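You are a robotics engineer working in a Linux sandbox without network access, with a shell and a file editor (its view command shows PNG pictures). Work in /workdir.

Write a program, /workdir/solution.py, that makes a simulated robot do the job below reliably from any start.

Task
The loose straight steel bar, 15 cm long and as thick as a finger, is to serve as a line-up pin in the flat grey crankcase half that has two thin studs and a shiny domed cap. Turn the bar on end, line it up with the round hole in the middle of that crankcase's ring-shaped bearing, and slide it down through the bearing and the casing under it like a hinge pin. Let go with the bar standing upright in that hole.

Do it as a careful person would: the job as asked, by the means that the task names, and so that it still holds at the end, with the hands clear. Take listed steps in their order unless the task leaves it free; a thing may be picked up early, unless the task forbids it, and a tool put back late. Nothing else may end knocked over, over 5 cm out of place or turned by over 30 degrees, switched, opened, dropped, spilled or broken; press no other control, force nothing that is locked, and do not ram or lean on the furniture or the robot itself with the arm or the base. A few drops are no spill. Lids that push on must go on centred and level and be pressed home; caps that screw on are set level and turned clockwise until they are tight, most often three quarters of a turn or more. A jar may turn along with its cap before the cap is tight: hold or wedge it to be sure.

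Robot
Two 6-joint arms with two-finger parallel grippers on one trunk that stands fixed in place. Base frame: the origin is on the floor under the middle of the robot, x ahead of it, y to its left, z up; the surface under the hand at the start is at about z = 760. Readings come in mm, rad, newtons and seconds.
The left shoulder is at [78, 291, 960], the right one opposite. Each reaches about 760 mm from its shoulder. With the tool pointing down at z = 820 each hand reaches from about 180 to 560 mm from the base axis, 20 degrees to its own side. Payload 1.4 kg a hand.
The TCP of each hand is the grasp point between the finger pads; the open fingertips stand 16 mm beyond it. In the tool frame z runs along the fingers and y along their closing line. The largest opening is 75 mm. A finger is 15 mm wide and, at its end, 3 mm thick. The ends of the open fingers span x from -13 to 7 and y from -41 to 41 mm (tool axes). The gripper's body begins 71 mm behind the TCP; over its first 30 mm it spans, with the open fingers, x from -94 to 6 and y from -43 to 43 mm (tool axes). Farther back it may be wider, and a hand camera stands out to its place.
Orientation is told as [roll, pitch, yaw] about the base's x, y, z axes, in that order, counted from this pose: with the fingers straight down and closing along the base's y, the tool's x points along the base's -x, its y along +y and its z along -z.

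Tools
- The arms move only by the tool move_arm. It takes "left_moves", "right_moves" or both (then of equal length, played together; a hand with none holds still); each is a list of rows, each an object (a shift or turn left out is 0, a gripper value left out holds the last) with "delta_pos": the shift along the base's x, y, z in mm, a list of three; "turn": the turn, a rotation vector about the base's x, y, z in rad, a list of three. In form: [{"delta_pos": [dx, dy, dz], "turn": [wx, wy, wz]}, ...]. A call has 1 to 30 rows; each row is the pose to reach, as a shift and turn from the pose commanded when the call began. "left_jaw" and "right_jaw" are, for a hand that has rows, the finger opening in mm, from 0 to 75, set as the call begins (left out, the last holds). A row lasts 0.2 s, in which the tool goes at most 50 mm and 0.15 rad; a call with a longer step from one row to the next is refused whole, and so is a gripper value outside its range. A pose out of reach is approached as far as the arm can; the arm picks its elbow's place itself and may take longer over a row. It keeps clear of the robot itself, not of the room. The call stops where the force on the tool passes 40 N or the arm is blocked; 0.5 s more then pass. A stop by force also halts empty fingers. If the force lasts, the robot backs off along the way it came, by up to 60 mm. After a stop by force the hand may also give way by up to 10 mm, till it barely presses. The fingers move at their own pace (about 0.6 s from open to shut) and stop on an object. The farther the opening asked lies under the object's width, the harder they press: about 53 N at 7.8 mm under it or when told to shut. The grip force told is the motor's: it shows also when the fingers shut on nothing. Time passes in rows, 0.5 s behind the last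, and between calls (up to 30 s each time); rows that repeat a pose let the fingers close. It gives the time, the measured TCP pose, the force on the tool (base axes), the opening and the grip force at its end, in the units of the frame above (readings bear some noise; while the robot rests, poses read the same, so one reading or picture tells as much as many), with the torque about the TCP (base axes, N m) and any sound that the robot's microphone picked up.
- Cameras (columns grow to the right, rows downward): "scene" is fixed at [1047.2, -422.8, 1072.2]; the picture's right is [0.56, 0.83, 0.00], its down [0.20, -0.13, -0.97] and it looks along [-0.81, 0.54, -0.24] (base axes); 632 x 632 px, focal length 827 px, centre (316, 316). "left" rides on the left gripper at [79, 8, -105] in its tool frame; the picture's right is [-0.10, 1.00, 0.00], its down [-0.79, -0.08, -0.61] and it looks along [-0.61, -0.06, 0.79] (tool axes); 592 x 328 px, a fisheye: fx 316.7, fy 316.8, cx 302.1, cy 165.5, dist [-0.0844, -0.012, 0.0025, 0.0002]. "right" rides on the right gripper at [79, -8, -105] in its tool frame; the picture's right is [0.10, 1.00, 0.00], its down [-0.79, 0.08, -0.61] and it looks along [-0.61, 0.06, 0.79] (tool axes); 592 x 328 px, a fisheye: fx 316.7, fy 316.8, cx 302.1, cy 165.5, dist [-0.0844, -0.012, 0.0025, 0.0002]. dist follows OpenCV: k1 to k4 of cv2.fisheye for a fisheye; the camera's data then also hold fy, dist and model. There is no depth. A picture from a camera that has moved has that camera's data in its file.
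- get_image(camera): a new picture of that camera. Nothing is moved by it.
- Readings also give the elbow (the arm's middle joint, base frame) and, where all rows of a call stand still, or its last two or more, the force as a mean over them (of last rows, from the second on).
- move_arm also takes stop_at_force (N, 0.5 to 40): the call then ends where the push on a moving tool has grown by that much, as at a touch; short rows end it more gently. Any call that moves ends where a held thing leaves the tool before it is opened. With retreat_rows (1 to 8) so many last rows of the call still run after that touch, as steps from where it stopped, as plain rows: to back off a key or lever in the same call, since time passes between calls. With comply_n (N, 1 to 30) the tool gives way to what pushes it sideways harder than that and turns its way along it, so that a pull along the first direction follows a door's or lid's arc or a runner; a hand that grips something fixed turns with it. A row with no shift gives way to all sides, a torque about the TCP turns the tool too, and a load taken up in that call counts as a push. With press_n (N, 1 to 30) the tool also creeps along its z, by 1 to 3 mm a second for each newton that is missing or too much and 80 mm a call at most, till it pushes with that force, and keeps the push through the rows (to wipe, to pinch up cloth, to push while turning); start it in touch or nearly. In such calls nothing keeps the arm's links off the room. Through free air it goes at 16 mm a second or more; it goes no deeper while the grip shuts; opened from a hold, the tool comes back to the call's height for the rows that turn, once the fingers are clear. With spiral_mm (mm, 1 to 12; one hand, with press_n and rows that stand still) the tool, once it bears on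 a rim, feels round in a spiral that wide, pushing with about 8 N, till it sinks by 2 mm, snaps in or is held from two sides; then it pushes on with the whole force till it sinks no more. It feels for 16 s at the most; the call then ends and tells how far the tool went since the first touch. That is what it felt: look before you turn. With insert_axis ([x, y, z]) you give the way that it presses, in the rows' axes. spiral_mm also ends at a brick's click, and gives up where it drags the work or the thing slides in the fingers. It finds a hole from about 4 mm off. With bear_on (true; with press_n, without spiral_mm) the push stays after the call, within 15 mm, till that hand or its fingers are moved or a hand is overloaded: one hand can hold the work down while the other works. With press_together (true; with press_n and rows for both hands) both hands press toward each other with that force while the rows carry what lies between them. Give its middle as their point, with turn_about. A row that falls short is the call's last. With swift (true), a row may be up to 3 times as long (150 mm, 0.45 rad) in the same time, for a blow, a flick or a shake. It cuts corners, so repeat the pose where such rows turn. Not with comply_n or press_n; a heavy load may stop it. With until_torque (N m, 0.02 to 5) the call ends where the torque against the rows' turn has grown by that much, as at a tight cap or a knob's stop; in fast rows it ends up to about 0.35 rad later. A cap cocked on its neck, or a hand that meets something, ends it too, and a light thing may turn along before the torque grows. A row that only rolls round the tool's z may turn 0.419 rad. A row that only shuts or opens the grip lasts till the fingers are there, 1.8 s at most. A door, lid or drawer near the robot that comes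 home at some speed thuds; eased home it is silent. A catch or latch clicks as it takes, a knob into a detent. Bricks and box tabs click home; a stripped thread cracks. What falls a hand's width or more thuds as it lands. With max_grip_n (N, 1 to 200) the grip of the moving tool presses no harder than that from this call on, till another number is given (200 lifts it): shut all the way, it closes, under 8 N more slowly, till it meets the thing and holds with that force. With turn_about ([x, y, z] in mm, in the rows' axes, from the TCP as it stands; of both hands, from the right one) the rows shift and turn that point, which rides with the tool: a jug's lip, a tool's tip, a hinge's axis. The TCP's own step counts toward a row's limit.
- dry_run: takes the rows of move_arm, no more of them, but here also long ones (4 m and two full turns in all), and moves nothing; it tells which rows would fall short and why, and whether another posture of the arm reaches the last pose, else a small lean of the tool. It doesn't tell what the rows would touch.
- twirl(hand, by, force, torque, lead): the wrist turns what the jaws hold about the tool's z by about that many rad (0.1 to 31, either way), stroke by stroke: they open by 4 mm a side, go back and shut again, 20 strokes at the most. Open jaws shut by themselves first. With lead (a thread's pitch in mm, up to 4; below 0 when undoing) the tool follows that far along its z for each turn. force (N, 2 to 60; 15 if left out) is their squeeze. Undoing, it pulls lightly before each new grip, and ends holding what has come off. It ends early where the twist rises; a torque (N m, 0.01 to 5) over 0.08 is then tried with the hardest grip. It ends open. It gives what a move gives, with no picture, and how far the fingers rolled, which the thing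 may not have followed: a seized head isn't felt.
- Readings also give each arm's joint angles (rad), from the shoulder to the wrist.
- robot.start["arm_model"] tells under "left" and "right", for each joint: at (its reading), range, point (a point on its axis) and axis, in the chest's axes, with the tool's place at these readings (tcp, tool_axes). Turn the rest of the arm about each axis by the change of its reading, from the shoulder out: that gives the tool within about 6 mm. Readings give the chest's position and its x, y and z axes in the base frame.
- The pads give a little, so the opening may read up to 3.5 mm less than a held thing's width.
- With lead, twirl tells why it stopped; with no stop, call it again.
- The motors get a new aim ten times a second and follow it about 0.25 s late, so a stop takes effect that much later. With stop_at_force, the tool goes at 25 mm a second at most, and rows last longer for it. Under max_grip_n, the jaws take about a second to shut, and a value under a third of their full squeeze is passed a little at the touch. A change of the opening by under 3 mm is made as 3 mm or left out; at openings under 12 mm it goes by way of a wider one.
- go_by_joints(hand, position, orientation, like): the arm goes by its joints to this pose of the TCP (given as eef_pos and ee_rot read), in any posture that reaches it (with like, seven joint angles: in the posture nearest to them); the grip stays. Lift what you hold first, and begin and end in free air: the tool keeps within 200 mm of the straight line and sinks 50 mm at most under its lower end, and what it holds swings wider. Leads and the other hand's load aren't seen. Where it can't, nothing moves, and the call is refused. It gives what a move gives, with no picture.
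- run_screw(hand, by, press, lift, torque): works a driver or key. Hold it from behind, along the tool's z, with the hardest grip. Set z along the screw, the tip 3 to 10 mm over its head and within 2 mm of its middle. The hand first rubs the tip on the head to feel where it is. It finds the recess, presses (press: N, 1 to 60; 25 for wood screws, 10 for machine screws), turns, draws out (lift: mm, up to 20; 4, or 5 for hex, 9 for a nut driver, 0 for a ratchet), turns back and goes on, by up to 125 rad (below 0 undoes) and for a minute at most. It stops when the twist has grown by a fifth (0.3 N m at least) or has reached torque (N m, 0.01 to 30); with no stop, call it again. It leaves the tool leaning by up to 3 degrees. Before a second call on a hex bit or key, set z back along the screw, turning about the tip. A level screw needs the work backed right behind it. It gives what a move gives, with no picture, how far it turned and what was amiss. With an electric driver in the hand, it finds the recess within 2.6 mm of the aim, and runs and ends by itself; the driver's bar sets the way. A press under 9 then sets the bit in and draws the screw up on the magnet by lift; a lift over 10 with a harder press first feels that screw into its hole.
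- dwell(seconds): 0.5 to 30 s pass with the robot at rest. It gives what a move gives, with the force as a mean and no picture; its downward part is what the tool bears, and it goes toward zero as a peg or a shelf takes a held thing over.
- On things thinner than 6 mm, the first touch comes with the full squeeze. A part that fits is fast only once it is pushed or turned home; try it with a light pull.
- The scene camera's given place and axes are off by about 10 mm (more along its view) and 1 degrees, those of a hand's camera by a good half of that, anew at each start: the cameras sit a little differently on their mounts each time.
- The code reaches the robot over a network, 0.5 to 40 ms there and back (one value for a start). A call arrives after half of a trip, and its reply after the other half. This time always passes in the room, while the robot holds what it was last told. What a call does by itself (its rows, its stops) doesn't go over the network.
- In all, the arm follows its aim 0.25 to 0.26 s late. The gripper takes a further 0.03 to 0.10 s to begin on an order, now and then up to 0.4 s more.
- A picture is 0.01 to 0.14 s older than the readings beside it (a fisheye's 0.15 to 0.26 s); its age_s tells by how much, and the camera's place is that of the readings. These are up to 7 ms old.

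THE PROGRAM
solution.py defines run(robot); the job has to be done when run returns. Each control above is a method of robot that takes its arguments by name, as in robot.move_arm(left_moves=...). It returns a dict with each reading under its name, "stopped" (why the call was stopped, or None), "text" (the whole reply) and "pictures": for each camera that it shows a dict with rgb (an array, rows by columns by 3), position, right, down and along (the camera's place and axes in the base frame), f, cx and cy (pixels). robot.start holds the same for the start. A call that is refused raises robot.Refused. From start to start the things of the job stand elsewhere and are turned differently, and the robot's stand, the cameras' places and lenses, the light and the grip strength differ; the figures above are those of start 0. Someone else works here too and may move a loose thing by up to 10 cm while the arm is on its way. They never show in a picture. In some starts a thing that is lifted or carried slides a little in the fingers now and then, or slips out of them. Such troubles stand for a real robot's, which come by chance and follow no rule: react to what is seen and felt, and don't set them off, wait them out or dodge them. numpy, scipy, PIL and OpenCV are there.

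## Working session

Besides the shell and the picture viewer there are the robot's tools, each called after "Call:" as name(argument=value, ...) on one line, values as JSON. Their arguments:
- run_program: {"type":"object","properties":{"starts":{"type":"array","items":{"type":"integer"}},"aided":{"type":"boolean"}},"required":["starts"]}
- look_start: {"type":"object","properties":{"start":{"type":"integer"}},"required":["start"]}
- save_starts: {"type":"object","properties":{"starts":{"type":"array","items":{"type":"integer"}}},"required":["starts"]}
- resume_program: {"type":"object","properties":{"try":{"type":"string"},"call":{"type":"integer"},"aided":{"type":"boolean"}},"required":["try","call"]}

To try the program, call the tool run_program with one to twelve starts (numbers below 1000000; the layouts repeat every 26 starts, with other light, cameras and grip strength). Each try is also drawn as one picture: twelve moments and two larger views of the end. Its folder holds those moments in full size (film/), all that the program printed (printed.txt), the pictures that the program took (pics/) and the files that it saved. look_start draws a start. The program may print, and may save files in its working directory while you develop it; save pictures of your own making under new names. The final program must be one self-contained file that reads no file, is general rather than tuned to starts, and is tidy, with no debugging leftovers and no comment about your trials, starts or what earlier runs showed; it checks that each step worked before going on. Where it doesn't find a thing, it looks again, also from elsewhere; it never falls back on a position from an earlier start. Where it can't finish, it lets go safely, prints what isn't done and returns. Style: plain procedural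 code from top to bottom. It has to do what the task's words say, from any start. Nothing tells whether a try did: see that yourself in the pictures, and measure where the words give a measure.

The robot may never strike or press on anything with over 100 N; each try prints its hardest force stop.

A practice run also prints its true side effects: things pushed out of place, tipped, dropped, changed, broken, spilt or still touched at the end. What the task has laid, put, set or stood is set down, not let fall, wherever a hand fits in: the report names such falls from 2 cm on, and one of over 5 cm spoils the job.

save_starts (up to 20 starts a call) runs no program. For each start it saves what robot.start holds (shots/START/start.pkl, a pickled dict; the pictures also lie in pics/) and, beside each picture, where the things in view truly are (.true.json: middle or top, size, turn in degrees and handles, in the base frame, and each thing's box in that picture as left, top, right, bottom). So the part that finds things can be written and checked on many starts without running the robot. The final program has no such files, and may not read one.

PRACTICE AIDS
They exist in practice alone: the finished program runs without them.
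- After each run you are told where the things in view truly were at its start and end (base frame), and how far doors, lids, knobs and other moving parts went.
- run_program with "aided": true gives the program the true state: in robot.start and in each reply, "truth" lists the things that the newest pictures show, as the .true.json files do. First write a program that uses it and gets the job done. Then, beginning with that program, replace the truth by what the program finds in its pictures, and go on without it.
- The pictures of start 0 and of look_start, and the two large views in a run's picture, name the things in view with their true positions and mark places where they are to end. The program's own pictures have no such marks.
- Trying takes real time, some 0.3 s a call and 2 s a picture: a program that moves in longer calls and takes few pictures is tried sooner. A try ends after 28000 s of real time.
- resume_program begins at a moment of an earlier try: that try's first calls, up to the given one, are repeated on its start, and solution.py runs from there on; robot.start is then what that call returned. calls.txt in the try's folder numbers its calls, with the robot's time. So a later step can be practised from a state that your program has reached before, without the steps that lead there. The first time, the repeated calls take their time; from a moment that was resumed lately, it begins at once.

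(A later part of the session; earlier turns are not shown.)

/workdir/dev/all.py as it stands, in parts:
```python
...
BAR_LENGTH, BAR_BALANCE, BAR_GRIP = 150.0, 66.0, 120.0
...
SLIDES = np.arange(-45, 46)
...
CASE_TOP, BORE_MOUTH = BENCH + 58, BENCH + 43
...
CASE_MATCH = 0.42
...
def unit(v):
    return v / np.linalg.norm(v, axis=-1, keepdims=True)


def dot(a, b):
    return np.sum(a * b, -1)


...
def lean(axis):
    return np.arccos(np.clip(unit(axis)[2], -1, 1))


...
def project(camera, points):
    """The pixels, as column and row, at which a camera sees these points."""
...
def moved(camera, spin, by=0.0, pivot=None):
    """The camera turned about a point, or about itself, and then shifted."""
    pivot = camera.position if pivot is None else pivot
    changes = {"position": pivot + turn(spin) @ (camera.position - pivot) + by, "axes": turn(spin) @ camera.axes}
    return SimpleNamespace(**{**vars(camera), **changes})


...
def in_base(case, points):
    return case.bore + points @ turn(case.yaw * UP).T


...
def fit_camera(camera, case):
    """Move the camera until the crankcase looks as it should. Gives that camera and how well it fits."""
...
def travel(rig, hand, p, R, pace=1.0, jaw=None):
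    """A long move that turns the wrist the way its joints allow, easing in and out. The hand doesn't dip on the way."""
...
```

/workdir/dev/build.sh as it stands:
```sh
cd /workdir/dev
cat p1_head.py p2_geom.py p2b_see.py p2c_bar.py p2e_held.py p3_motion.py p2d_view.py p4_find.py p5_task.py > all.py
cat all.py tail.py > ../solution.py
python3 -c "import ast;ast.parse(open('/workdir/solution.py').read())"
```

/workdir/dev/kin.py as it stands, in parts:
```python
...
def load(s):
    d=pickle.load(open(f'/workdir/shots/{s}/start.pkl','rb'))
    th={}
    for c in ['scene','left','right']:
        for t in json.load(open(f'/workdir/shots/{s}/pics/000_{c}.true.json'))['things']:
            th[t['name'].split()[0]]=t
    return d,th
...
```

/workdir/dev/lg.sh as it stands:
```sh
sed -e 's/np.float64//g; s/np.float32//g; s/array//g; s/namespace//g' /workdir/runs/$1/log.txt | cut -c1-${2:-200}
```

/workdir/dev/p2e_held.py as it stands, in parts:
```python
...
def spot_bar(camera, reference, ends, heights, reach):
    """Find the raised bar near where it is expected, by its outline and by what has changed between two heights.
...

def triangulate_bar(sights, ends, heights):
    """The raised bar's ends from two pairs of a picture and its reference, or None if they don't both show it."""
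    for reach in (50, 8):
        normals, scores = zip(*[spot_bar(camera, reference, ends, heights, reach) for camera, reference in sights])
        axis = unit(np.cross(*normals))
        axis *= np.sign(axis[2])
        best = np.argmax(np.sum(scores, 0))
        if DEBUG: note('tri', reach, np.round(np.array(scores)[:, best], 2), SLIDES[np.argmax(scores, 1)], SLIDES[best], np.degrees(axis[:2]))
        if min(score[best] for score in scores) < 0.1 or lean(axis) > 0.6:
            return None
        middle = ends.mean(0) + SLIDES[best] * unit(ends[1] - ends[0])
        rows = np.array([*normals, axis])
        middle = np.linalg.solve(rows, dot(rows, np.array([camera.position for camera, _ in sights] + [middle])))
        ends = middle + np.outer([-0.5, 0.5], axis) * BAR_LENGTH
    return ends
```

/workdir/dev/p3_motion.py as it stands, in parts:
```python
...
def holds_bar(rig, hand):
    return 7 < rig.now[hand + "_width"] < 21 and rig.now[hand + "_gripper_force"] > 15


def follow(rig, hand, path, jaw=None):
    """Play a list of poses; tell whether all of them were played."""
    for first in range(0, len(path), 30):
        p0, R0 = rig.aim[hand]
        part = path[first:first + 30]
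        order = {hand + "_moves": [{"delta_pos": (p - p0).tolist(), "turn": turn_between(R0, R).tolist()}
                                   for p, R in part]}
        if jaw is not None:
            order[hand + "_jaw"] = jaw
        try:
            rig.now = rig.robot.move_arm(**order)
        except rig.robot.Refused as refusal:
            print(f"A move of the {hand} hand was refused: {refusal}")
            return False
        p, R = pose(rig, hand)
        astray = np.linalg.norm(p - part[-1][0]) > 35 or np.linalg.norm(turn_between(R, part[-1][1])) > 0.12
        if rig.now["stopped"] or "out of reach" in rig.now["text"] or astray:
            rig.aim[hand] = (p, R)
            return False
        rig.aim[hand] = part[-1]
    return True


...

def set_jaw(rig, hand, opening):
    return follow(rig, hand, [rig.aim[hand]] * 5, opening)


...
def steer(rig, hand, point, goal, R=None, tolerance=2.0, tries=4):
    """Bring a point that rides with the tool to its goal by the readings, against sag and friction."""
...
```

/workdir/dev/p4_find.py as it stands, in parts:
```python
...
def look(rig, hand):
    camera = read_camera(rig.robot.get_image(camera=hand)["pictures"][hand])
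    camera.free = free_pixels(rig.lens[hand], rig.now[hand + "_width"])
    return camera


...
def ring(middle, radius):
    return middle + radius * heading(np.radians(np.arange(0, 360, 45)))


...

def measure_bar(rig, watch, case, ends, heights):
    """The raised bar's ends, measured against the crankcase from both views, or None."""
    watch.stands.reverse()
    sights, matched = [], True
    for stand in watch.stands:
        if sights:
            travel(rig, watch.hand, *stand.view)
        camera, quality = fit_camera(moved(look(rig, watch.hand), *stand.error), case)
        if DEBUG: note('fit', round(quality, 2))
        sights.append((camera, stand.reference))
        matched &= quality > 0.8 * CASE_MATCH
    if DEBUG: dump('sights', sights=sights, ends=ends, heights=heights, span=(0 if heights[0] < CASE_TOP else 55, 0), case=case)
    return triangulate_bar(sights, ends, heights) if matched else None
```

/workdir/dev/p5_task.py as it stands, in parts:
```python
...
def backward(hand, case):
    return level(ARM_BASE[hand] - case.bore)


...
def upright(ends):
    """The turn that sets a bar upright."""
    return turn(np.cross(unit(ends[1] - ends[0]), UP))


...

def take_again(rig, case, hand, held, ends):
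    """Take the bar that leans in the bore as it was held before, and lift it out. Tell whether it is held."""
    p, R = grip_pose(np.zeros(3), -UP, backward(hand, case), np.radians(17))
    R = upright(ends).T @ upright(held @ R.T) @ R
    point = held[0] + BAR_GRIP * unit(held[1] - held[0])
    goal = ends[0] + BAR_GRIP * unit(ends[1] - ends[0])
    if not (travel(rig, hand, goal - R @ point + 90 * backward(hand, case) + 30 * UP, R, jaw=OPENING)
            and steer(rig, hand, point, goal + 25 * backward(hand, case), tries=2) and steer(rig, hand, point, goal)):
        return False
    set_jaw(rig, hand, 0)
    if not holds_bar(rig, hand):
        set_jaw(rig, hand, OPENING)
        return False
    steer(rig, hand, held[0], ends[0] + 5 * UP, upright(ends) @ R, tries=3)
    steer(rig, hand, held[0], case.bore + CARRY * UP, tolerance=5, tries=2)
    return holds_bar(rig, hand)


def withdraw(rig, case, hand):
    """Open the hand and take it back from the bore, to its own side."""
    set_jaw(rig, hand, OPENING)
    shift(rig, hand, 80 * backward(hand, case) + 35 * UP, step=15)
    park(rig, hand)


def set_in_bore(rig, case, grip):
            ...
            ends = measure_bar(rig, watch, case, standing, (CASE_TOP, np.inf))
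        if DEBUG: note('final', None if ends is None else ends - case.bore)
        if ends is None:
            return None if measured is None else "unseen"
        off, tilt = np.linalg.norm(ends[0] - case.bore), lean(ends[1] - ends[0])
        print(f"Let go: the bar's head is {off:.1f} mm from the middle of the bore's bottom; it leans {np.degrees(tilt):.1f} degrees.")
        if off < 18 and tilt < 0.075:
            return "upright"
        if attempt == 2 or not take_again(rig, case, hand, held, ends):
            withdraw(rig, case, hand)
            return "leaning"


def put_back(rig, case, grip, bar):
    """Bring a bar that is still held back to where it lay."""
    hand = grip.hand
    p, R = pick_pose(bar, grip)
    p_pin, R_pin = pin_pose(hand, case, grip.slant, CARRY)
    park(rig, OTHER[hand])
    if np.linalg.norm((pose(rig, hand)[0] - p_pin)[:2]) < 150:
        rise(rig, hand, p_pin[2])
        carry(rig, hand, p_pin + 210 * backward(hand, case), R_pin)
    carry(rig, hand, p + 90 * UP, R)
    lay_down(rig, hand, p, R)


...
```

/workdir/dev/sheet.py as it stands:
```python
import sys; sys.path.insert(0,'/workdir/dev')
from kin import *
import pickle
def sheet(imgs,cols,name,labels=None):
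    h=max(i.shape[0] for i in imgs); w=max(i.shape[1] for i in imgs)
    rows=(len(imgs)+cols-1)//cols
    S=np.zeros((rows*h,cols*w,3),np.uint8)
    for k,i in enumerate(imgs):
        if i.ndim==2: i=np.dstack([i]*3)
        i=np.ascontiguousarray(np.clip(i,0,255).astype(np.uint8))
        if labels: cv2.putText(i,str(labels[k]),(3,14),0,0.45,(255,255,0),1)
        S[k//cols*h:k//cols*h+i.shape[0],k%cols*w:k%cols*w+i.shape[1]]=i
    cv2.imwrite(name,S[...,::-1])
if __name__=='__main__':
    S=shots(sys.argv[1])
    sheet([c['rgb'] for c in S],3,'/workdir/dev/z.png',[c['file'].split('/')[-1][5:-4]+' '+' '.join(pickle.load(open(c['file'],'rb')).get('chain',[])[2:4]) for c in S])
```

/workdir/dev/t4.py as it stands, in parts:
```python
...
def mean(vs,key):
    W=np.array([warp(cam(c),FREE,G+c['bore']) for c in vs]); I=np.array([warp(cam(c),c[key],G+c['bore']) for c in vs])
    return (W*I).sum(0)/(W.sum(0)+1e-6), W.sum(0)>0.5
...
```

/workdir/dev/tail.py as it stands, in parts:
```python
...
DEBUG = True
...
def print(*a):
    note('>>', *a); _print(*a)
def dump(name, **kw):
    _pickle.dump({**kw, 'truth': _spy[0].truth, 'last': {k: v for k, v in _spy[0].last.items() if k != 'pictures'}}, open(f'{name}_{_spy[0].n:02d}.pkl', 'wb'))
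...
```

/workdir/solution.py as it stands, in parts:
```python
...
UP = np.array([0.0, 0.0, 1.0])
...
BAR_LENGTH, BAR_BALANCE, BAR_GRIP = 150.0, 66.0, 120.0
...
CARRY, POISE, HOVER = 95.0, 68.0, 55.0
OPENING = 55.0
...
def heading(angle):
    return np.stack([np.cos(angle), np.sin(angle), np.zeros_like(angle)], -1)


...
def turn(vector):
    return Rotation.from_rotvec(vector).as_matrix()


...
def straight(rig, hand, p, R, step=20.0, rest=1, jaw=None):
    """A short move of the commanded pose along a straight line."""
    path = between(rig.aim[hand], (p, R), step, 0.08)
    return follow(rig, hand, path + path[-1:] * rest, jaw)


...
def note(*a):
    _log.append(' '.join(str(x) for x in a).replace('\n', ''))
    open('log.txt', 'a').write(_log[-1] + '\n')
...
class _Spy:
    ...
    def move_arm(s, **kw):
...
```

```bash
cd /workdir; for r in 014_start11 014_start35 013_start7; do echo == $r; sh dev/lg.sh $r 190 | grep -v '^fit\|^look\|^tri\|^watch' | grep -B14 -m1 "isn't in the hand"; done
```

```text
== 014_start11
case 0.71 (bore=([703.67, -91.81, 760.  ]), yaw=(0.041746521259635294))
  | 4 11.3 r 16 d[-179.8, -305.9, -133.5] 41.4 p[292.6, -349.0, 954.3] F[-0.4, 0.4, 0.9] w0.0 42.7  
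  | 5 14.5 l 13 d[133.9, -109.8, 78.8] 62.1 p[422.0, 240.6, 1029.0] F[-0.7, 0.7, -0.3] w0.0 37.3  
  # shot 2 left ['look_at', 'find_bar', 'stand_bar'] [([405.0, 46.0, 769.0], -156.0, 4, [759.0, 779.0])]
far left [400. 100.] [((2.67), (0.16), ([403.78,  27.83])), ((-0.0), (0.03), ([520.73, 348.32]))]
  | 7 18.9 l 11 d[2.1, -211.7, -98.2] 21.4 p[424.8, 29.7, 932.4] F[-4.4, 5.7, -1.8] w0.0 37.3  
  # shot 3 left ['look_at', 'confirm_bar', 'find_bar'] [([405.0, 46.0, 769.0], -156.0, 4, [759.0, 779.0])]
close [((2.99), (0.22), ([400.07,  32.21]), (-156.0)), ((0.91), (0.05), ([431.21,  -1.83]), (-2.0))]
(hand='left', station=66.0, facing=-1, slant=-0.2, tip=0, opening=55.0, merit=0.42000000000000004) [[491.12 -28.21 767.5 ] [376.21  68.21 767.5 ]]
  | 9 24.8 l 19 d[-19.7, 6.4, -32.3] 91.9 p[405.5, 34.8, 893.6] F[4.4, -3.2, 0.9] w55.4 0.1  
  | 10 26.3 l 5 d[0.0, 0.0, -65.0] 0.0 p[408.2, 34.0, 840.9] F[-0.9, -0.3, 2.0] w55.4 0.1  
  | 11 27.2 l 2 d[-1.9, 0.9, -7.6] 0.0 p[406.0, 35.2, 832.1] F[-0.1, -0.5, 1.6] w55.4 0.3  
  # shot 4 left ['track_bar', 'hover', 'stand_bar'] [([431.0, 109.0, 767.0], -145.0, 101, [754.0, 780.0])]
track ((2.38), (1.1), [[20.0, 61.0], [27.0, 47.0]])
>> The bar isn't in the hand; looking for it again.
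== 014_start35
  | 35 60.6 l 4 d[0.0, 0.0, 60.0] 0.0 p[313.6, 58.3, 824.1] F[1.1, 0.5, -1.5] w40.3 0.1  
  | 36 62.1 l 5 d[0.0, 0.0, 71.5] 0.0 p[313.9, 59.3, 894.1] F[-0.4, 0.7, -1.0] w40.3 0.1  
  | 37 65.1 l 12 d[-106.5, -49.2, 142.0] 51.3 p[212.7, 6.5, 1039.1] F[3.3, -1.4, 2.0] w0.0 36.8  
  # shot 5 left ['look_at', 'find_bar', 'stand_bar'] [([328.0, 66.0, 769.0], 39.0, 0, [760.0, 779.0])]
far left [313.6  58.3] [((3.04), (0.2), ([319.8 ,  66.93])), ((0.32), (0.01), ([223.22, 120.04]))]
  | 39 69.3 l 10 d[40.1, -6.9, -130.9] 24.5 p[248.2, -0.1, 911.8] F[-4.3, 1.9, -0.2] w0.0 37.4  
  # shot 6 left ['look_at', 'confirm_bar', 'find_bar'] [([328.0, 66.0, 769.0], 39.0, 0, [760.0, 779.0])]
close [((3.17), (0.21), ([322.79,  72.7 ]), (40.0)), ((0.39), (0.0), ([239.17, 109.51]), (90.0))]
(hand='left', station=120.0, facing=1, slant=(0.3490658503988659), tip=0, opening=55.0, merit=(0.25)) None
  | 41 73.2 l 12 d[110.2, 104.8, -13.3] 55.8 p[356.7, 102.2, 900.8] F[-3.2, 1.1, -0.8] w55.4 0.2  
  | 42 74.7 l 5 d[0.0, 0.0, -65.0] 0.0 p[361.3, 100.9, 838.0] F[-1.5, 0.5, 1.8] w55.4 0.1  
  | 43 75.7 l 2 d[-1.2, 3.1, -5.2] 0.0 p[360.4, 104.7, 833.2] F[-0.7, -0.3, 1.9] w55.4 0.1  
  # shot 7 left ['track_bar', 'hover', 'stand_bar'] [([309.0, 149.0, 766.0], 32.0, 169, [750.0, 781.0])]
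track ((-1.19), (-0.07), [[-62.0, -14.0], [-33.0, -69.0]])
>> The bar isn't in the hand; looking for it again.
== 013_start7
  | 4 11.2 r 16 d[-179.5, -305.7, -133.8] 41.3 p[291.2, -348.3, 950.2] F[1.9, 1.2, -0.2] w0.0 40.6  
  | 5 14.4 l 13 d[133.9, -110.1, 79.0] 62.2 p[422.5, 241.3, 1029.4] F[1.0, 0.4, 1.1] w0.0 40.8  
  # shot 2 left ['look_at', 'find_bar', 'stand_bar'] [([396.0, 58.0, 769.0], 126.0, 0, [760.0, 779.0])]
far left [400. 100.] [((2.45), (0.1), ([389.42,  70.82])), ((0.58), (0.02), ([641.15, 367.71]))]
  | 7 19.7 l 16 d[-111.1, -128.7, -125.9] 77.4 p[314.6, 112.7, 904.7] F[-2.6, 4.4, -0.5] w0.0 41.3  
  # shot 3 left ['look_at', 'confirm_bar', 'find_bar'] [([396.0, 58.0, 769.0], 126.0, 0, [760.0, 779.0])]
close [((3.06), (0.23), ([385.35,  28.56]), (118.0)), ((-0.01), (0.06), ([299.81,  47.73]), (168.0))]
(hand='right', station=120.0, facing=1, slant=(0.24434609527920614), tip=0.12, opening=55.0, merit=(0.08902766326054973)) None
  | 9 26.4 l 26 d[-22.7, 238.8, 46.9] 129.3 p[290.8, 349.4, 949.0] F[4.1, -0.2, 0.7] w0.0 40.9  
  | 10 32.1 r 26 d[71.5, 419.8, -51.9] 129.5 p[360.1, 70.2, 899.5] F[-1.9, -4.6, 0.1] w55.1 0.1  
  | 11 33.7 r 5 d[0.0, 0.0, -65.0] 1.1 p[360.4, 71.3, 839.1] F[0.4, 0.7, 1.6] w55.1 0.1  
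  | 12 34.6 r 2 d[1.1, -1.5, -6.0] 0.0 p[361.3, 70.6, 832.1] F[0.4, 1.2, 2.2] w55.1 0.0  
  # shot 4 right ['track_bar', 'hover', 'stand_bar'] [([393.0, -22.0, 768.0], 111.0, 79, [755.0, 780.0])]
track ((1.45), (0.4), [[4.0, -55.0], [16.0, -49.0]])
>> The bar isn't in the hand; looking for it again.
```

```bash
cd /workdir/dev; cat > inj_lean.py <<'E'

_lower = lower; _done = []
def lower(rig, hand, point, goal, margin):
    r = _lower(rig, hand, point, goal, margin)
    if margin == 9 and not _done and r is not None and r < 12:
        _done.append(1)
        a = (rig.robot.start['left_eef_pos'][0] * 1234.5) % (2 * np.pi)
        note('INJECT lean', np.degrees(a))
        p, R = rig.aim[hand]; R2 = turn(heading(np.float64(a)) * 0.19) @ R
        straight(rig, hand, p + R @ point - R2 @ point + 2 * UP, R2)
    return r
E
sh build.sh; cat inj_lean.py >> ../solution.py
```

```text
(no output)
```

Call:
run_program(starts=[8,12,14,19,20,0], aided=true)

```text
start 8: the program ran to its end; ended at 122 s after 65 calls; force stops 0; side effects: none; picture: runs/015_start8/film.png
truly, at the start (base frame, mm): extension bar middle [389.0, 29.0, 769.0], turned -152.0 degrees; stator seat on the outer side of the flywheel side top [657.0, -57.0, 777.0], turned -90.0 degrees; domed hub cap middle [652.0, -162.0, 798.0], turned -90.0 degrees; flywheel side crankcase middle [630.0, -100.0, 789.0], turned -90.0 degrees; gear cluster middle [680.0, 200.0, 805.0], turned -90.0 degrees; steel strap middle [727.0, -169.0, 819.0], turned -45.0 degrees
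truly, at the end (base frame, mm): extension bar middle [675.0, -68.0, 830.0], turned -31.0 degrees; spark plug middle [400.0, 700.0, 810.0], turned -70.0 degrees; cylinder head middle [400.0, 700.0, 782.0], turned -70.0 degrees; domed hub cap middle [652.0, -162.0, 798.0], turned -90.0 degrees; gear cluster middle [680.0, 200.0, 805.0], turned -90.0 degrees
truly, parts that move: selector wheel turns from -36 (shut) to 36 (open) degrees: 0 at the start, 0 to 0 on the way, 0 at the end; roller lever turns from 0 (shut) to 18 (open) degrees: 0.1 at the start, 0.1 to 0.1 on the way, 0.1 at the end
Over the bore: 8.3 mm off its middle, leaning 2.1 degrees.
Over the bore: 2.0 mm off its middle, leaning 1.4 degrees.
Let go: the bar's head is 13.4 mm from the middle of the bore's bottom; it leans 28.1 degrees.
! 60 106.9  ['left hand out of reach, approached as far as the arm can: row 2 (row 2: the arm is stretched; short by 19.0 mm and 0.0 rad)']
Not done: the bar was left at the bore, but it doesn't stand upright in it.
cpu 10 t 122.1 pics 12

start 12: the program ran to its end; ended at 122 s after 65 calls; force stops 0; side effects: none; picture: runs/015_start12/film.png
truly, at the start (base frame, mm): extension bar middle [349.0, 73.0, 769.0], turned 65.0 degrees; stator seat on the outer side of the flywheel side top [657.0, -57.0, 777.0], turned -90.0 degrees; gear cluster middle [680.0, 200.0, 805.0], turned -90.0 degrees; domed hub cap middle [652.0, -162.0, 798.0], turned -90.0 degrees; flywheel side crankcase middle [630.0, -100.0, 789.0], turned -90.0 degrees
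truly, at the end (base frame, mm): extension bar middle [637.0, -41.0, 828.0], turned 143.0 degrees; stator seat on the outer side of the flywheel side top [657.0, -57.0, 777.0], turned -90.0 degrees; spark plug middle [400.0, 700.0, 810.0], turned -70.0 degrees; cylinder head middle [400.0, 700.0, 782.0], turned -70.0 degrees; domed hub cap middle [652.0, -162.0, 798.0], turned -90.0 degrees; gear cluster middle [680.0, 200.0, 805.0], turned -90.0 degrees
truly, parts that move: selector wheel turns from -36 (shut) to 36 (open) degrees: 0 at the start, 0 to 0 on the way, 0 at the end; lever roller turns from 0 (shut) to 360 (open) degrees: 0.1 at the start, 0.1 to 0.1 on the way, 0.1 at the end; roller lever turns from 0 (shut) to 18 (open) degrees: 0.1 at the start, 0.1 to 0.1 on the way, 0.1 at the end
Over the bore: 28.5 mm off its middle, leaning 6.4 degrees.
Over the bore: 2.8 mm off its middle, leaning 0.3 degrees.
Let go: the bar's head is 16.0 mm from the middle of the bore's bottom; it leans 27.5 degrees.
! 61 107.7  ['left hand out of reach, approached as far as the arm can: row 23 (row 23: joint 4 at its end (1 is at the shoulder); short by 12.0 mm and 0.07 rad)'
! 63 110.3  ['left hand out of reach, approached as far as the arm can: row 3 (row 3: joint 4 at its end (1 is at the shoulder); short by 8.0 mm and 0.017 rad)']
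Not done: the bar was left at the bore, but it doesn't stand upright in it.
cpu 10 t 121.6 pics 12

start 14: the program ran to its end; ended at 223 s after 143 calls; force stops 0; side effects: none; picture: runs/015_start14/film.png
truly, at the start (base frame, mm): extension bar middle [327.0, 249.0, 769.0], turned 40.0 degrees; stator seat on the outer side of the flywheel side top [607.0, -7.0, 777.0], turned -90.0 degrees; gear cluster middle [630.0, 250.0, 805.0], turned -90.0 degrees; domed hub cap middle [602.0, -112.0, 798.0], turned -90.0 degrees; flywheel side crankcase middle [580.0, -50.0, 789.0], turned -90.0 degrees; steel strap middle [677.0, -119.0, 819.0], turned -45.0 degrees
truly, at the end (base frame, mm): extension bar middle [612.0, -4.0, 835.0], turned 66.0 degrees; stator seat on the outer side of the flywheel side top [607.0, -7.0, 777.0], turned -90.0 degrees; gear cluster middle [630.0, 250.0, 805.0], turned -90.0 degrees; domed hub cap middle [602.0, -112.0, 798.0], turned -90.0 degrees; spark plug middle [350.0, 750.0, 810.0], turned -70.0 degrees; cylinder head middle [350.0, 750.0, 782.0], turned -70.0 degrees
truly, parts that move: selector wheel turns from -36 (shut) to 36 (open) degrees: 0 at the start, 0 to 0 on the way, 0 at the end; lever roller turns from 0 (shut) to 360 (open) degrees: 0.1 at the start, 0.1 to 0.1 on the way, 0.1 at the end; roller lever turns from 0 (shut) to 18 (open) degrees: 0.1 at the start, 0.1 to 0.1 on the way, 0.1 at the end
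The bar isn't in the hand; looking for it again.
! 48 69.1 stopped in row 6 (left hand): the held thing left the tool;  
The bar isn't in the hand; looking for it again.
Over the bore: 21.0 mm off its middle, leaning 6.6 degrees.
Over the bore: 1.5 mm off its middle, leaning 0.7 degrees.
Let go: the bar's head is 17.5 mm from the middle of the bore's bottom; it leans 30.1 degrees.
Over the bore: 5.7 mm off its middle, leaning 3.2 degrees.
Over the bore: 2.0 mm off its middle, leaning 0.3 degrees.
Let go: the bar's head is 6.7 mm from the middle of the bore's bottom; it leans 0.0 degrees.
Done: the bar stands upright in the bore.
cpu 19 t 223.1 pics 25

start 19: the program ran to its end; ended at 127 s after 65 calls; force stops 0; side effects: none; picture: runs/015_start19/film.png
truly, at the start (base frame, mm): extension bar middle [305.0, 31.0, 769.0], turned 13.0 degrees; stator seat on the outer side of the flywheel side top [607.0, -107.0, 777.0], turned -90.0 degrees; domed hub cap middle [602.0, -212.0, 798.0], turned -90.0 degrees; gear cluster middle [630.0, 150.0, 805.0], turned -90.0 degrees; flywheel side crankcase middle [580.0, -150.0, 789.0], turned -90.0 degrees; steel strap middle [677.0, -219.0, 819.0], turned -45.0 degrees
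truly, at the end (base frame, mm): extension bar middle [592.0, -87.0, 829.0], turned 124.0 degrees; domed hub cap middle [602.0, -212.0, 798.0], turned -90.0 degrees; gear cluster middle [630.0, 150.0, 805.0], turned -90.0 degrees; steel strap middle [677.0, -219.0, 819.0], turned -45.0 degrees; flywheel side crankcase middle [580.0, -150.0, 789.0], turned -90.0 degrees
truly, parts that move: selector wheel turns from -36 (shut) to 36 (open) degrees: 0 at the start, 0 to 0 on the way, 0 at the end; roller lever turns from 0 (shut) to 18 (open) degrees: 0.1 at the start, 0.1 to 0.1 on the way, 0.1 at the end
Over the bore: 13.9 mm off its middle, leaning 4.1 degrees.
Over the bore: 4.3 mm off its middle, leaning 1.5 degrees.
Let go: the bar's head is 11.9 mm from the middle of the bore's bottom; it leans 26.6 degrees.
! 61 115.2  ['left hand out of reach, approached as far as the arm can: row 22 (row 22: joint 4 at its end (1 is at the shoulder); short by 5.0 mm and 0.035 rad)'
Not done: the bar was left at the bore, but it doesn't stand upright in it.
cpu 10 t 127.3 pics 12

start 20: the program ran to its end; ended at 120 s after 63 calls; force stops 0; side effects: none; picture: runs/015_start20/film.png
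truly, at the start (base frame, mm): extension bar middle [276.0, 89.0, 769.0], turned -98.0 degrees; stator seat on the outer side of the flywheel side top [607.0, -57.0, 777.0], turned -90.0 degrees; gear cluster middle [630.0, 200.0, 805.0], turned -90.0 degrees; domed hub cap middle [602.0, -162.0, 798.0], turned -90.0 degrees; flywheel side crankcase middle [580.0, -100.0, 789.0], turned -90.0 degrees
truly, at the end (base frame, mm): extension bar middle [582.0, -56.0, 828.0], turned -180.0 degrees; domed hub cap middle [602.0, -162.0, 798.0], turned -90.0 degrees; gear cluster middle [630.0, 200.0, 805.0], turned -90.0 degrees; steel strap middle [677.0, -169.0, 819.0], turned -45.0 degrees
truly, parts that move: selector wheel turns from -36 (shut) to 36 (open) degrees: 0 at the start, 0 to 0 on the way, 0 at the end; roller lever turns from 0 (shut) to 18 (open) degrees: 0.1 at the start, 0.1 to 0.1 on the way, 0.1 at the end
Over the bore: 13.3 mm off its middle, leaning 4.0 degrees.
Over the bore: 2.3 mm off its middle, leaning 0.1 degrees.
Let go: the bar's head is 13.7 mm from the middle of the bore's bottom; it leans 28.2 degrees.
! 59 106.0  ['left hand out of reach, approached as far as the arm can: row 23 (row 23: joint 4 at its end (1 is at the shoulder); short by 11.0 mm and 0.052 rad)
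! 61 108.8  ['left hand out of reach, approached as far as the arm can: row 4 (row 4: joint 4 at its end (1 is at the shoulder); short by 14.0 mm and 0.017 rad)']
Not done: the bar was left at the bore, but it doesn't stand upright in it.
cpu 10 t 119.8 pics 12

start 0: the program ran to its end; ended at 119 s after 63 calls; force stops 0; side effects: none; picture: runs/015_start0/film.png
truly, at the start (base frame, mm): extension bar middle [360.0, 18.0, 769.0], turned 149.0 degrees; stator seat on the outer side of the flywheel side top [657.0, -7.0, 777.0], turned -90.0 degrees; domed hub cap middle [652.0, -112.0, 798.0], turned -90.0 degrees; gear cluster middle [680.0, 250.0, 805.0], turned -90.0 degrees
truly, at the end (base frame, mm): extension bar middle [663.0, 13.0, 831.0], turned 84.0 degrees; stator seat on the outer side of the flywheel side top [657.0, -7.0, 777.0], turned -90.0 degrees; gear cluster middle [680.0, 250.0, 805.0], turned -90.0 degrees
truly, parts that move: selector wheel turns from -36 (shut) to 36 (open) degrees: 0 at the start, 0 to 0 on the way, 0 at the end; lever roller turns from 0 (shut) to 360 (open) degrees: 0.1 at the start, 0.1 to 0.1 on the way, 0.1 at the end; roller lever turns from 0 (shut) to 18 (open) degrees: 0.1 at the start, 0.1 to 0.1 on the way, 0.1 at the end
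Over the bore: 17.6 mm off its middle, leaning 4.3 degrees.
Over the bore: 0.5 mm off its middle, leaning 0.2 degrees.
Not confirmed: the bar was let go in the bore, but it couldn't be seen there afterwards.
cpu 10 t 118.7 pics 15
```

```bash
cd /workdir; for s in 0 8 12 19 20; do echo == $s; sh dev/lg.sh 015_start$s 170 | sed -n '/INJECT/,$p' | grep -v '^fit\|^look' | head -14; done; cd dev; python3 - <<'E'
from lib import *
import lib; lib.note=lambda *a:None
ims=[]
for s in (0,8,12,19):
    fs=sorted(glob.glob(f'/workdir/runs/015_start{s}/sights_*.pkl')); d=pickle.load(open(fs[2],'rb'))
    for cam,ref in d['sights']:
        c=project(cam,d['case'].bore+80*UP).astype(int); im=np.pad(np.exp(cam.shade),130)[c[1]:c[1]+260,c[0]:c[0]+260]; ims.append(im*1.2)
sheet(ims,4,'z.png')
E
```

```text
== 0
INJECT lean 151.71139621587693
  | 53 95.1 r 4 d[10.7, 19.9, 1.0] 10.9 p[661.4, 11.0, 881.9] F[-5.4, -4.3, 1.0] w10.0 52.4  
rest 1.1739911966794807 9.712364923977816
  | 54 97.4 r 5 d[0.0, 0.0, 0.0] 0.0 p[661.4, 10.8, 882.2] F[0.1, -0.6, 0.6] w54.5 0.1  
  | 55 99.3 r 7 d[-71.8, -35.2, 35.0] 0.0 p[591.8, -23.0, 907.2] F[8.3, 2.8, -1.6] w54.5 0.2  
  | 56 103.9 r 20 d[-301.7, -327.0, 34.4] 82.0 p[289.7, -347.9, 949.0] F[-0.9, 1.4, -0.6] w54.5 0.0  
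  # shot 12 left ['measure_bar', 'set_in_bore', 'stand_bar'] [([663.0, 13.0, 831.0], 84.0, 80, [758.0, 905.0])]
  | 58 107.5 l 15 d[213.7, -15.1, 120.3] 46.5 p[704.0, 105.0, 1033.7] F[-8.7, 1.0, -1.8] w0.0 37.2  
  # shot 13 left ['measure_bar', 'set_in_bore', 'stand_bar'] [([663.0, 13.0, 831.0], 84.0, 80, [758.0, 905.0])]
tri 50 [0.3  0.08] [-14 -45] -16 [ 2.02 23.58]
  # shot 14 left ['measure_bar', 'set_in_bore', 'stand_bar'] [([663.0, 13.0, 831.0], 84.0, 80, [758.0, 905.0])]
  | 61 112.1 l 15 d[-213.7, 15.1, -120.3] 46.5 p[492.8, 121.0, 903.2] F[4.3, -2.0, -0.1] w0.0 37.0  
  # shot 15 left ['measure_bar', 'set_in_bore', 'stand_bar'] [([663.0, 13.0, 831.0], 84.0, 80, [758.0, 905.0])]
tri 50 [0.08 0.29] [-45 -15] -17 [ 2.03 23.64]
== 8
INJECT lean 40.026077629427334
  | 52 87.4 l 4 d[15.8, -18.8, 2.6] 10.9 p[672.5, -63.0, 890.7] F[-8.1, 5.8, -1.2] w10.4 52.7  
rest -1.7816991250148249 10.7200162035524
  | 53 90.0 l 5 d[0.0, 0.0, 0.0] 0.0 p[671.2, -61.2, 888.5] F[-1.1, 0.7, 0.5] w55.2 0.1  
  | 54 91.9 l 7 d[-68.7, 41.0, 35.0] 0.0 p[610.0, -25.2, 921.6] F[5.6, -3.0, -0.2] w55.2 0.1  
  | 55 96.5 l 20 d[-318.9, 376.2, 18.8] 75.5 p[290.7, 350.8, 949.6] F[-1.1, -1.1, -0.1] w55.2 0.1  
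  # shot 11 right ['measure_bar', 'set_in_bore', 'stand_bar'] [([675.0, -68.0, 830.0], -31.0, 64, [759.0, 902.0])]
  | 57 100.3 r 16 d[210.7, -92.1, 82.5] 58.6 p[664.4, -216.0, 1010.8] F[-9.6, 1.3, 0.4] w0.0 41.1  
  # shot 12 right ['measure_bar', 'set_in_bore', 'stand_bar'] [([675.0, -68.0, 830.0], -31.0, 64, [759.0, 902.0])]
tri 50 [0.42 0.21] [  9 -12] 6 [ 15.84 -15.45]
tri 8 [0.37 0.34] [-1 -1] -1 [ 22.49 -14.99]
final [[-11.12   5.85   4.78] [ 47.75 -33.4  137.05]]
>> Let go: the bar's head is 13.4 mm from the middle of the bore's bottom; it leans 28.1 degrees.
  | 59 105.9 l 20 d[327.9, -376.7, -36.8] 61.8 p[616.5, -24.1, 917.5] F[-7.3, 5.0, -0.4] w55.2 0.1  
== 12
INJECT lean 252.40894305420596
  | 54 88.6 l 4 d[-27.1, 8.6, -5.4] 10.9 p[615.2, -49.2, 908.5] F[0.9, 0.8, 0.0] w10.2 57.5  
rest -1.8506085413514484 14.686414357854346
  | 55 90.5 l 5 d[0.0, 0.0, 0.0] 0.0 p[613.6, -48.3, 904.1] F[2.4, -0.5, 0.0] w55.4 0.1  
  | 56 92.4 l 7 d[-69.1, 40.3, 35.0] 0.0 p[544.7, -8.7, 930.4] F[3.2, -2.1, -1.7] w55.4 0.0  
  | 57 97.5 l 23 d[-252.3, 358.7, 11.0] 94.7 p[289.3, 350.9, 949.4] F[-3.2, -1.5, -0.7] w55.4 0.1  
  # shot 11 right ['measure_bar', 'set_in_bore', 'stand_bar'] [([637.0, -41.0, 828.0], 143.0, 121, [759.0, 898.0])]
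  | 59 101.4 r 16 d[169.5, -50.4, 99.1] 69.0 p[630.4, -182.2, 1028.9] F[-8.7, 2.4, -0.7] w0.0 40.7  
  # shot 12 right ['measure_bar', 'set_in_bore', 'stand_bar'] [([637.0, -41.0, 828.0], 143.0, 121, [759.0, 898.0])]
tri 50 [0.18 0.35] [-29  45] -10 [-20.91   8.86]
tri 8 [0.47 0.47] [14 25] 12 [-24.45  10.14]
final [[ 15.14   4.6    2.08] [-48.87  31.14 135.11]]
>> Let go: the bar's head is 16.0 mm from the middle of the bore's bottom; it leans 27.5 degrees.
  | 61 107.7 l 25 d[223.7, -331.7, -28.6] 106.7 p[506.7, 30.6, 924.8] F[-2.6, 1.7, 2.0] w55.4 0.1  ['left hand out of reach, approached as far as the arm can: row 23 (row
== 19
INJECT lean 215.45356166110662
  | 54 94.7 l 4 d[-13.2, 18.6, -5.4] 10.9 p[585.4, -82.2, 879.0] F[2.0, -2.0, 0.5] w10.0 55.4  
rest -0.7246741806089858 13.957728112962135
  | 55 96.5 l 5 d[0.0, 0.0, 0.0] 0.0 p[586.1, -81.9, 880.9] F[0.3, -0.4, 1.7] w54.8 0.0  
  | 56 98.4 l 7 d[-64.9, 46.8, 35.0] 0.0 p[521.4, -35.5, 905.9] F[3.6, -2.3, -2.1] w54.8 0.1  
  | 57 103.7 l 24 d[-231.3, 383.8, 37.5] 98.6 p[288.7, 349.0, 950.8] F[-2.9, -1.6, -0.9] w54.8 0.0  
  # shot 11 right ['measure_bar', 'set_in_bore', 'stand_bar'] [([592.0, -87.0, 829.0], 124.0, 120, [759.0, 899.0])]
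  | 59 109.2 r 24 d[171.2, -92.5, 29.2] 110.2 p[608.1, -296.7, 970.0] F[-7.7, -0.2, -2.7] w0.0 42.7  
  # shot 12 right ['measure_bar', 'set_in_bore', 'stand_bar'] [([592.0, -87.0, 829.0], 124.0, 120, [759.0, 899.0])]
tri 50 [0.19 0.44] [-19   6] 6 [-18.62  12.22]
tri 8 [0.48 0.38] [2 5] 4 [-16.88  19.27]
final [[  7.17  -3.29   8.92] [-37.02  47.17 143.09]]
>> Let go: the bar's head is 11.9 mm from the middle of the bore's bottom; it leans 26.6 degrees.
  | 61 115.2 l 26 d[211.7, -361.0, -48.0] 107.3 p[486.5, 18.3, 906.7] F[-2.5, 2.0, 4.3] w54.8 0.1  ['left hand out of reach, approached as far as the arm can: row 22 (row
== 20
INJECT lean 286.12276558829996
  | 52 86.7 l 4 d[-22.6, -6.5, -2.9] 10.9 p[581.1, -55.8, 884.0] F[1.6, -1.0, -2.3] w10.2 54.8  
rest -0.2732677577969298 11.451258751473079
  | 53 88.9 l 5 d[0.0, 0.0, 0.0] 0.0 p[581.7, -55.9, 885.7] F[1.6, 0.1, 1.8] w55.1 0.0  
  | 54 90.8 l 7 d[-67.6, 42.7, 35.0] 0.0 p[513.5, -13.3, 906.8] F[3.7, -2.6, -2.3] w55.1 0.0  
  | 55 95.7 l 22 d[-222.1, 364.1, 35.5] 92.9 p[287.7, 351.2, 949.2] F[-1.7, -2.2, -1.7] w55.1 0.1  
  # shot 11 right ['measure_bar', 'set_in_bore', 'stand_bar'] [([582.0, -56.0, 828.0], -180.0, 115, [757.0, 900.0])]
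  | 57 99.8 r 17 d[77.4, -68.0, -8.0] 61.0 p[517.5, -240.7, 921.3] F[-4.8, -0.2, -1.7] w0.0 38.8  
  # shot 12 right ['measure_bar', 'set_in_bore', 'stand_bar'] [([582.0, -56.0, 828.0], -180.0, 115, [757.0, 900.0])]
tri 50 [0.15 0.34] [-45  37] -17 [-23.56   2.82]
tri 8 [0.45 0.45] [16 16] 16 [-27.     1.54]
final [[ 12.27  -6.15  -0.51] [-58.43  -2.11 131.72]]
>> Let go: the bar's head is 13.7 mm from the middle of the bore's bottom; it leans 28.2 degrees.
  | 59 106.0 l 25 d[188.8, -353.1, -54.8] 107.4 p[474.2, 10.3, 899.5] F[-2.1, 2.2, 2.1] w55.1 0.1  ['left hand out of reach, approached as far as the arm can: row 23 (row
```

View /workdir/dev/z.png

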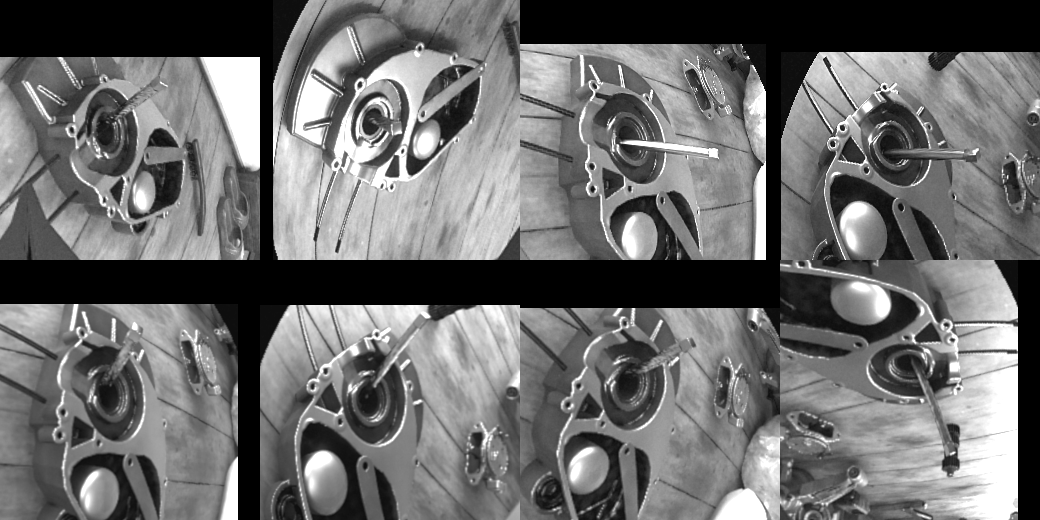

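```bash
cd /workdir/dev; python3 - <<'E'
s=open('p2e_held.py').read()
old=s[s.index('def triangulate_bar'):]
new='''def triangulate_bar(sights, ends, heights):
    """The raised bar's ends from two pairs of a picture and its reference, after a score for how well both show it."""
    for reach in (50, 8):
        normals, scores = zip(*[spot_bar(camera, reference, ends, heights, reach) for camera, reference in sights])
        axis = unit(np.cross(*normals))
        axis *= np.sign(axis[2])
        best = np.argmax(np.sum(scores, 0))
        if DEBUG: note('tri', reach, np.round(np.array(scores)[:, best], 2), SLIDES[np.argmax(scores, 1)], SLIDES[best], np.degrees(axis[:2]))
        if lean(axis) > 0.65:
            return 0.0, ends
        middle = ends.mean(0) + SLIDES[best] * unit(ends[1] - ends[0])
        rows = np.array([*normals, axis])
        middle = np.linalg.solve(rows, dot(rows, np.array([camera.position for camera, _ in sights] + [middle])))
        ends = middle + np.outer([-0.5, 0.5], axis) * BAR_LENGTH
    return min(score[best] for score in scores), ends
'''
open('p2e_held.py','w').write(s.replace(old,new))

s=open('p4_find.py').read()
old=s[s.index('def measure_bar'):]
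new='''def measure_bar(rig, watch, case, guesses, heights):
    """The ends of the raised bar, sought near each guess and measured against the crankcase from both views; or None."""
    watch.stands.reverse()
    sights, matched = [], True
    for stand in watch.stands:
        if sights:
            travel(rig, watch.hand, *stand.view)
        camera, quality = fit_camera(moved(look(rig, watch.hand), *stand.error), case)
        if DEBUG: note('fit', round(quality, 2))
        sights.append((camera, stand.reference))
        matched &= quality > 0.8 * CASE_MATCH
    if DEBUG: dump('sights', sights=sights, ends=guesses[0], heights=heights, case=case)
    score, ends = max((triangulate_bar(sights, guess, heights) for guess in guesses), key=lambda fit: fit[0])
    return ends if matched and score > 0.12 else None


def bar_in_bore(rig, watch, case):
    """The ends of the bar that stands or leans in the bore; None if two looks show none."""
    guesses = [case.bore + 22 * UP + np.outer([-22, BAR_LENGTH - 22], unit(axis)) for axis in (UP, *ring(UP, 0.53))]
    for _ in range(2):
        ends = measure_bar(rig, watch, case, guesses, (CASE_TOP, np.inf))
        if ends is not None:
            return ends
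    return None
'''
open('p4_find.py','w').write(s.replace(old,new))
E
cat > t37.py <<'E'
from lib import *
import lib; lib.note=lambda *a:None
for f in sorted(glob.glob('/workdir/runs/'+sys.argv[1]+'/sights_*.pkl')):
    d=pickle.load(open(f,'rb'))
    if d['heights'][0]<CASE_TOP: continue
    case=d['case']; T={t['name'].split()[0]:t for t in d['truth'] or []}
    G=[case.bore+22*UP+np.outer([-22,128],unit(a)) for a in (UP,*(UP+.53*heading(np.radians(np.arange(0,360,45)))))]
    t=time.time(); F=[triangulate_bar(d['sights'],g,d['heights']) for g in G]
    sc,E=max(F,key=lambda f:f[0]); e=None
    if 'stator' in T and 'extension' in T: e=E.mean(0)-in_base(case,np.array(T['extension']['centre'])-(T['stator']['top'][:2]+[760.]))
    print(f[14:],[round(float(f[0]),2) for f in F],'lean',np.degrees(lean(E[1]-E[0])).round(1),'head',E[0]-case.bore,'err',e,round(time.time()-t,1))
E
python3 t37.py '015*' > o1.txt & python3 t37.py '014*' > o2.txt; wait; cat o1.txt o2.txt
```

```text
015_start0/sights_13.pkl [0.39, 0.39, 0.39, 0.39, -0.05, 0.0, -0.01, -0.01, 0.08] lean 25.9 head [  0.7 -12.7   3.5] err [ 1.2 -0.6  0. ] 8.6
015_start0/sights_15.pkl [0.38, 0.38, 0.38, 0.38, -0.04, -0.03, -0.02, 0.0, 0.08] lean 25.2 head [  0.3 -11.3   2.6] err [ 0.8  0.  -0.5] 8.3
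015_start12/sights_12.pkl [0.47, 0.0, 0.0, 0.48, 0.49, 0.49, 0.0, 0.0, 0.0] lean 30.2 head [10.2 -7.2 11.3] err [-0.7 -1.6  8.1] 7.6
015_start14/sights_19.pkl [0.47, 0.2, 0.46, 0.46, 0.46, 0.47, 0.46, -0.09, -0.02] lean 27.6 head [  0.5 -11.5   5.2] err [-1.4 -1.8  3.7] 8.2
015_start14/sights_25.pkl [0.32, 0.3, 0.31, 0.32, 0.29, 0.34, 0.35, 0.37, 0.33] lean 0.5 head [ 3.8 -1.8  8.6] err [-1.6 -4.3  8.6] 8.1
015_start19/sights_12.pkl [0.38, -0.02, 0.22, 0.38, 0.38, 0.37, -0.03, 0.0, 0.01] lean 29.1 head [  6.  -10.1  11.7] err [-1.  -1.   8.2] 8.0
015_start20/sights_12.pkl [0.45, 0.0, -0.0, 0.35, 0.5, 0.51, 0.52, 0.0, 0.0] lean 29.9 head [ 9.4  1.9 10.8] err [-2.8 -2.   7.8] 7.7
015_start8/sights_12.pkl [0.34, 0.33, 0.28, 0.04, 0.0, -0.17, 0.3, 0.34, 0.34] lean 28.1 head [-11.1   5.8   4.8] err [ 0.6 -2.3  0.9] 8.1
014_start1/sights_12.pkl [0.24, 0.24, 0.24, 0.24, 0.25, 0.26, 0.23, 0.23, 0.23] lean 0.5 head [ 2.7 -2.9  1.6] err [ 0.2 -2.5  1.6] 8.9
014_start10/sights_13.pkl [0.28, 0.28, 0.28, 0.26, 0.29, 0.3, 0.31, 0.32, 0.24] lean 2.0 head [6.  0.9 3.6] err [ 0.7 -2.5  3.6] 8.4
014_start11/sights_24.pkl [0.29, 0.24, 0.33, 0.33, 0.32, 0.28, 0.22, 0.25, 0.25] lean 1.0 head [ 1.2 -0.3  5.1] err None 8.5
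014_start2/sights_18.pkl [0.23, 0.26, 0.26, 0.25, 0.25, 0.21, 0.21, 0.24, 0.25] lean 0.9 head [-2.8 -3.4  1. ] err [-1.6 -3.2  1. ] 8.2
014_start22/sights_13.pkl [0.29, 0.26, 0.29, 0.29, 0.3, 0.28, 0.27, 0.28, 0.28] lean 1.5 head [ 3.  -3.2  1.3] err [ 1.1 -1.2  1.3] 8.4
014_start3/sights_12.pkl [0.22, 0.24, 0.24, 0.23, 0.21, 0.25, 0.23, 0.23, 0.24] lean 2.7 head [ 3.8 -1.8  1.5] err [ 1.3 -1.3  1.4] 8.1
014_start30/sights_16.pkl [0.28, 0.27, 0.28, 0.27, 0.26, 0.3, 0.3, 0.29, 0.28] lean 0.4 head [ 1.7 -0.2  1.4] err [ 0.3 -2.6  1.4] 8.4
014_start35/sights_18.pkl [0.26, 0.26, 0.26, 0.25, 0.25, 0.26, 0.28, 0.28, 0.26] lean 1.7 head [2.1 0.6 2.1] err [-2.1  1.   2.1] 8.0
014_start38/sights_12.pkl [0.23, 0.23, 0.23, 0.24, 0.23, 0.25, 0.22, 0.21, 0.23] lean 1.5 head [ 2.4 -2.6  3.5] err [ 1.5 -2.2  3.5] 8.4
014_start4/sights_17.pkl [0.32, 0.31, 0.35, 0.33, 0.31, 0.33, 0.33, 0.34, 0.31] lean 1.6 head [ 4.5  0.1 -0.5] err [ 0.7 -1.9 -0.5] 8.2
014_start42/sights_15.pkl [0.3, 0.29, 0.3, 0.29, 0.29, 0.31, 0.3, 0.32, 0.27] lean 0.4 head [3.4 0.1 2.3] err [ 0.4 -2.6  2.3] 8.6
014_start6/sights_27.pkl [0.26, 0.26, 0.28, 0.27, 0.26, 0.27, 0.27, 0.23, 0.26] lean 1.6 head [ 3.7  4.6 -0. ] err [-3.   0.4 -0.1] 8.3
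```

```bash
cd /workdir/dev; python3 - <<'E'
s=open('p2e_held.py').read()
s=s.replace('''"""The raised bar's ends from two pairs of a picture and its reference, after a score for how well both show it."""
    for reach in (50, 8):''','''"""The raised bar's ends from two pairs of a picture and its reference, or None if they don't both show it."""
    for reach in (50, 20, 8):''').replace("return 0.0, ends","return None").replace("return min(score[best] for score in scores), ends","return ends if min(score[best] for score in scores) > 0.12 else None")
open('p2e_held.py','w').write(s)

s=open('p4_find.py').read()
s=s[:s.index('def measure_bar')]+'''def measure_bar(rig, watch, case, ends, heights):
    """The raised bar's ends, measured against the crankcase from both views, or None."""
    watch.stands.reverse()
    sights, matched = [], True
    for stand in watch.stands:
        if sights:
            travel(rig, watch.hand, *stand.view)
        camera, quality = fit_camera(moved(look(rig, watch.hand), *stand.error), case)
        if DEBUG: note('fit', round(quality, 2))
        sights.append((camera, stand.reference))
        matched &= quality > 0.8 * CASE_MATCH
    if DEBUG: dump('sights', sights=sights, ends=ends, heights=heights, case=case)
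    return triangulate_bar(sights, ends, heights) if matched else None
'''
open('p4_find.py','w').write(s)

s=open('p3_motion.py').read()
s=s.replace('''def follow(rig, hand, path, jaw=None):''','''def follow(rig, hand, path, jaw=None, **options):''').replace("rig.robot.move_arm(**order)","rig.robot.move_arm(**order, **options)")
s=s.replace('''def set_jaw(rig, hand, opening):
    return follow(rig, hand, [rig.aim[hand]] * 5, opening)''','''def set_jaw(rig, hand, opening, **options):
    return follow(rig, hand, [rig.aim[hand]] * 5, opening, **options)''')
open('p3_motion.py','w').write(s)

s=open('p5_task.py').read()
old=s[s.index('def take_again'):s.index('def withdraw')]
new='''def take_again(rig, case, hand, R, held, ends):
    """Pinch the bar that leans in the bore loosely, draw it upright, grip it and lift it out.

    The hand comes turned as it was when it held the bar. Gives the bar's ends in tool axes, or None.
    """
    axis, station = unit(held[1] - held[0]), BAR_GRIP + 8
    R = upright(held @ R.T) @ R
    pinch = held[0] - axis * (held[0] @ axis) - 8 * UP
    goal = ends[0] + station * unit(ends[1] - ends[0])
    back = backward(hand, case)
    if not (travel(rig, hand, goal - R @ pinch + 90 * back + 30 * UP, R, jaw=OPENING)
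            and steer(rig, hand, pinch, goal + 35 * back, tries=2)):
        return None
    steer(rig, hand, pinch, goal, tries=2)
    set_jaw(rig, hand, 0, max_grip_n=8)
    for part in (0.5, 1.0):
        steer(rig, hand, pinch, goal + part * (case.bore + station * UP - goal), tries=2)
    set_jaw(rig, hand, 0, max_grip_n=200)
    if not holds_bar(rig, hand):
        return None
    steer(rig, hand, pinch, case.bore + (station + CARRY - 10) * UP, tolerance=5, tries=2)
    return pinch + np.outer([-station, BAR_LENGTH - station], axis)


'''
s=s.replace(old,new)
old=s[s.index("        if attempt == 2 or not take_again"):s.index('def put_back')]
new='''        held = take_again(rig, case, hand, R, held, ends) if attempt < 2 else None
        if held is None:
            withdraw(rig, case, hand)
            return "leaning"


'''
s=s.replace(old,new)
open('p5_task.py','w').write(s)
E
sh build.sh; cat inj_lean.py >> ../solution.py; python3 t35.py
```

```text
held n 71 rms 0.59 max 1.6 | final n 20 mean [-0.15 -0.28] rms 1.27 max 3.2 | mid [-0.3  -1.82 -0.18] [1.22 1.78 1.62] [3.41 5.07 6.98]
```

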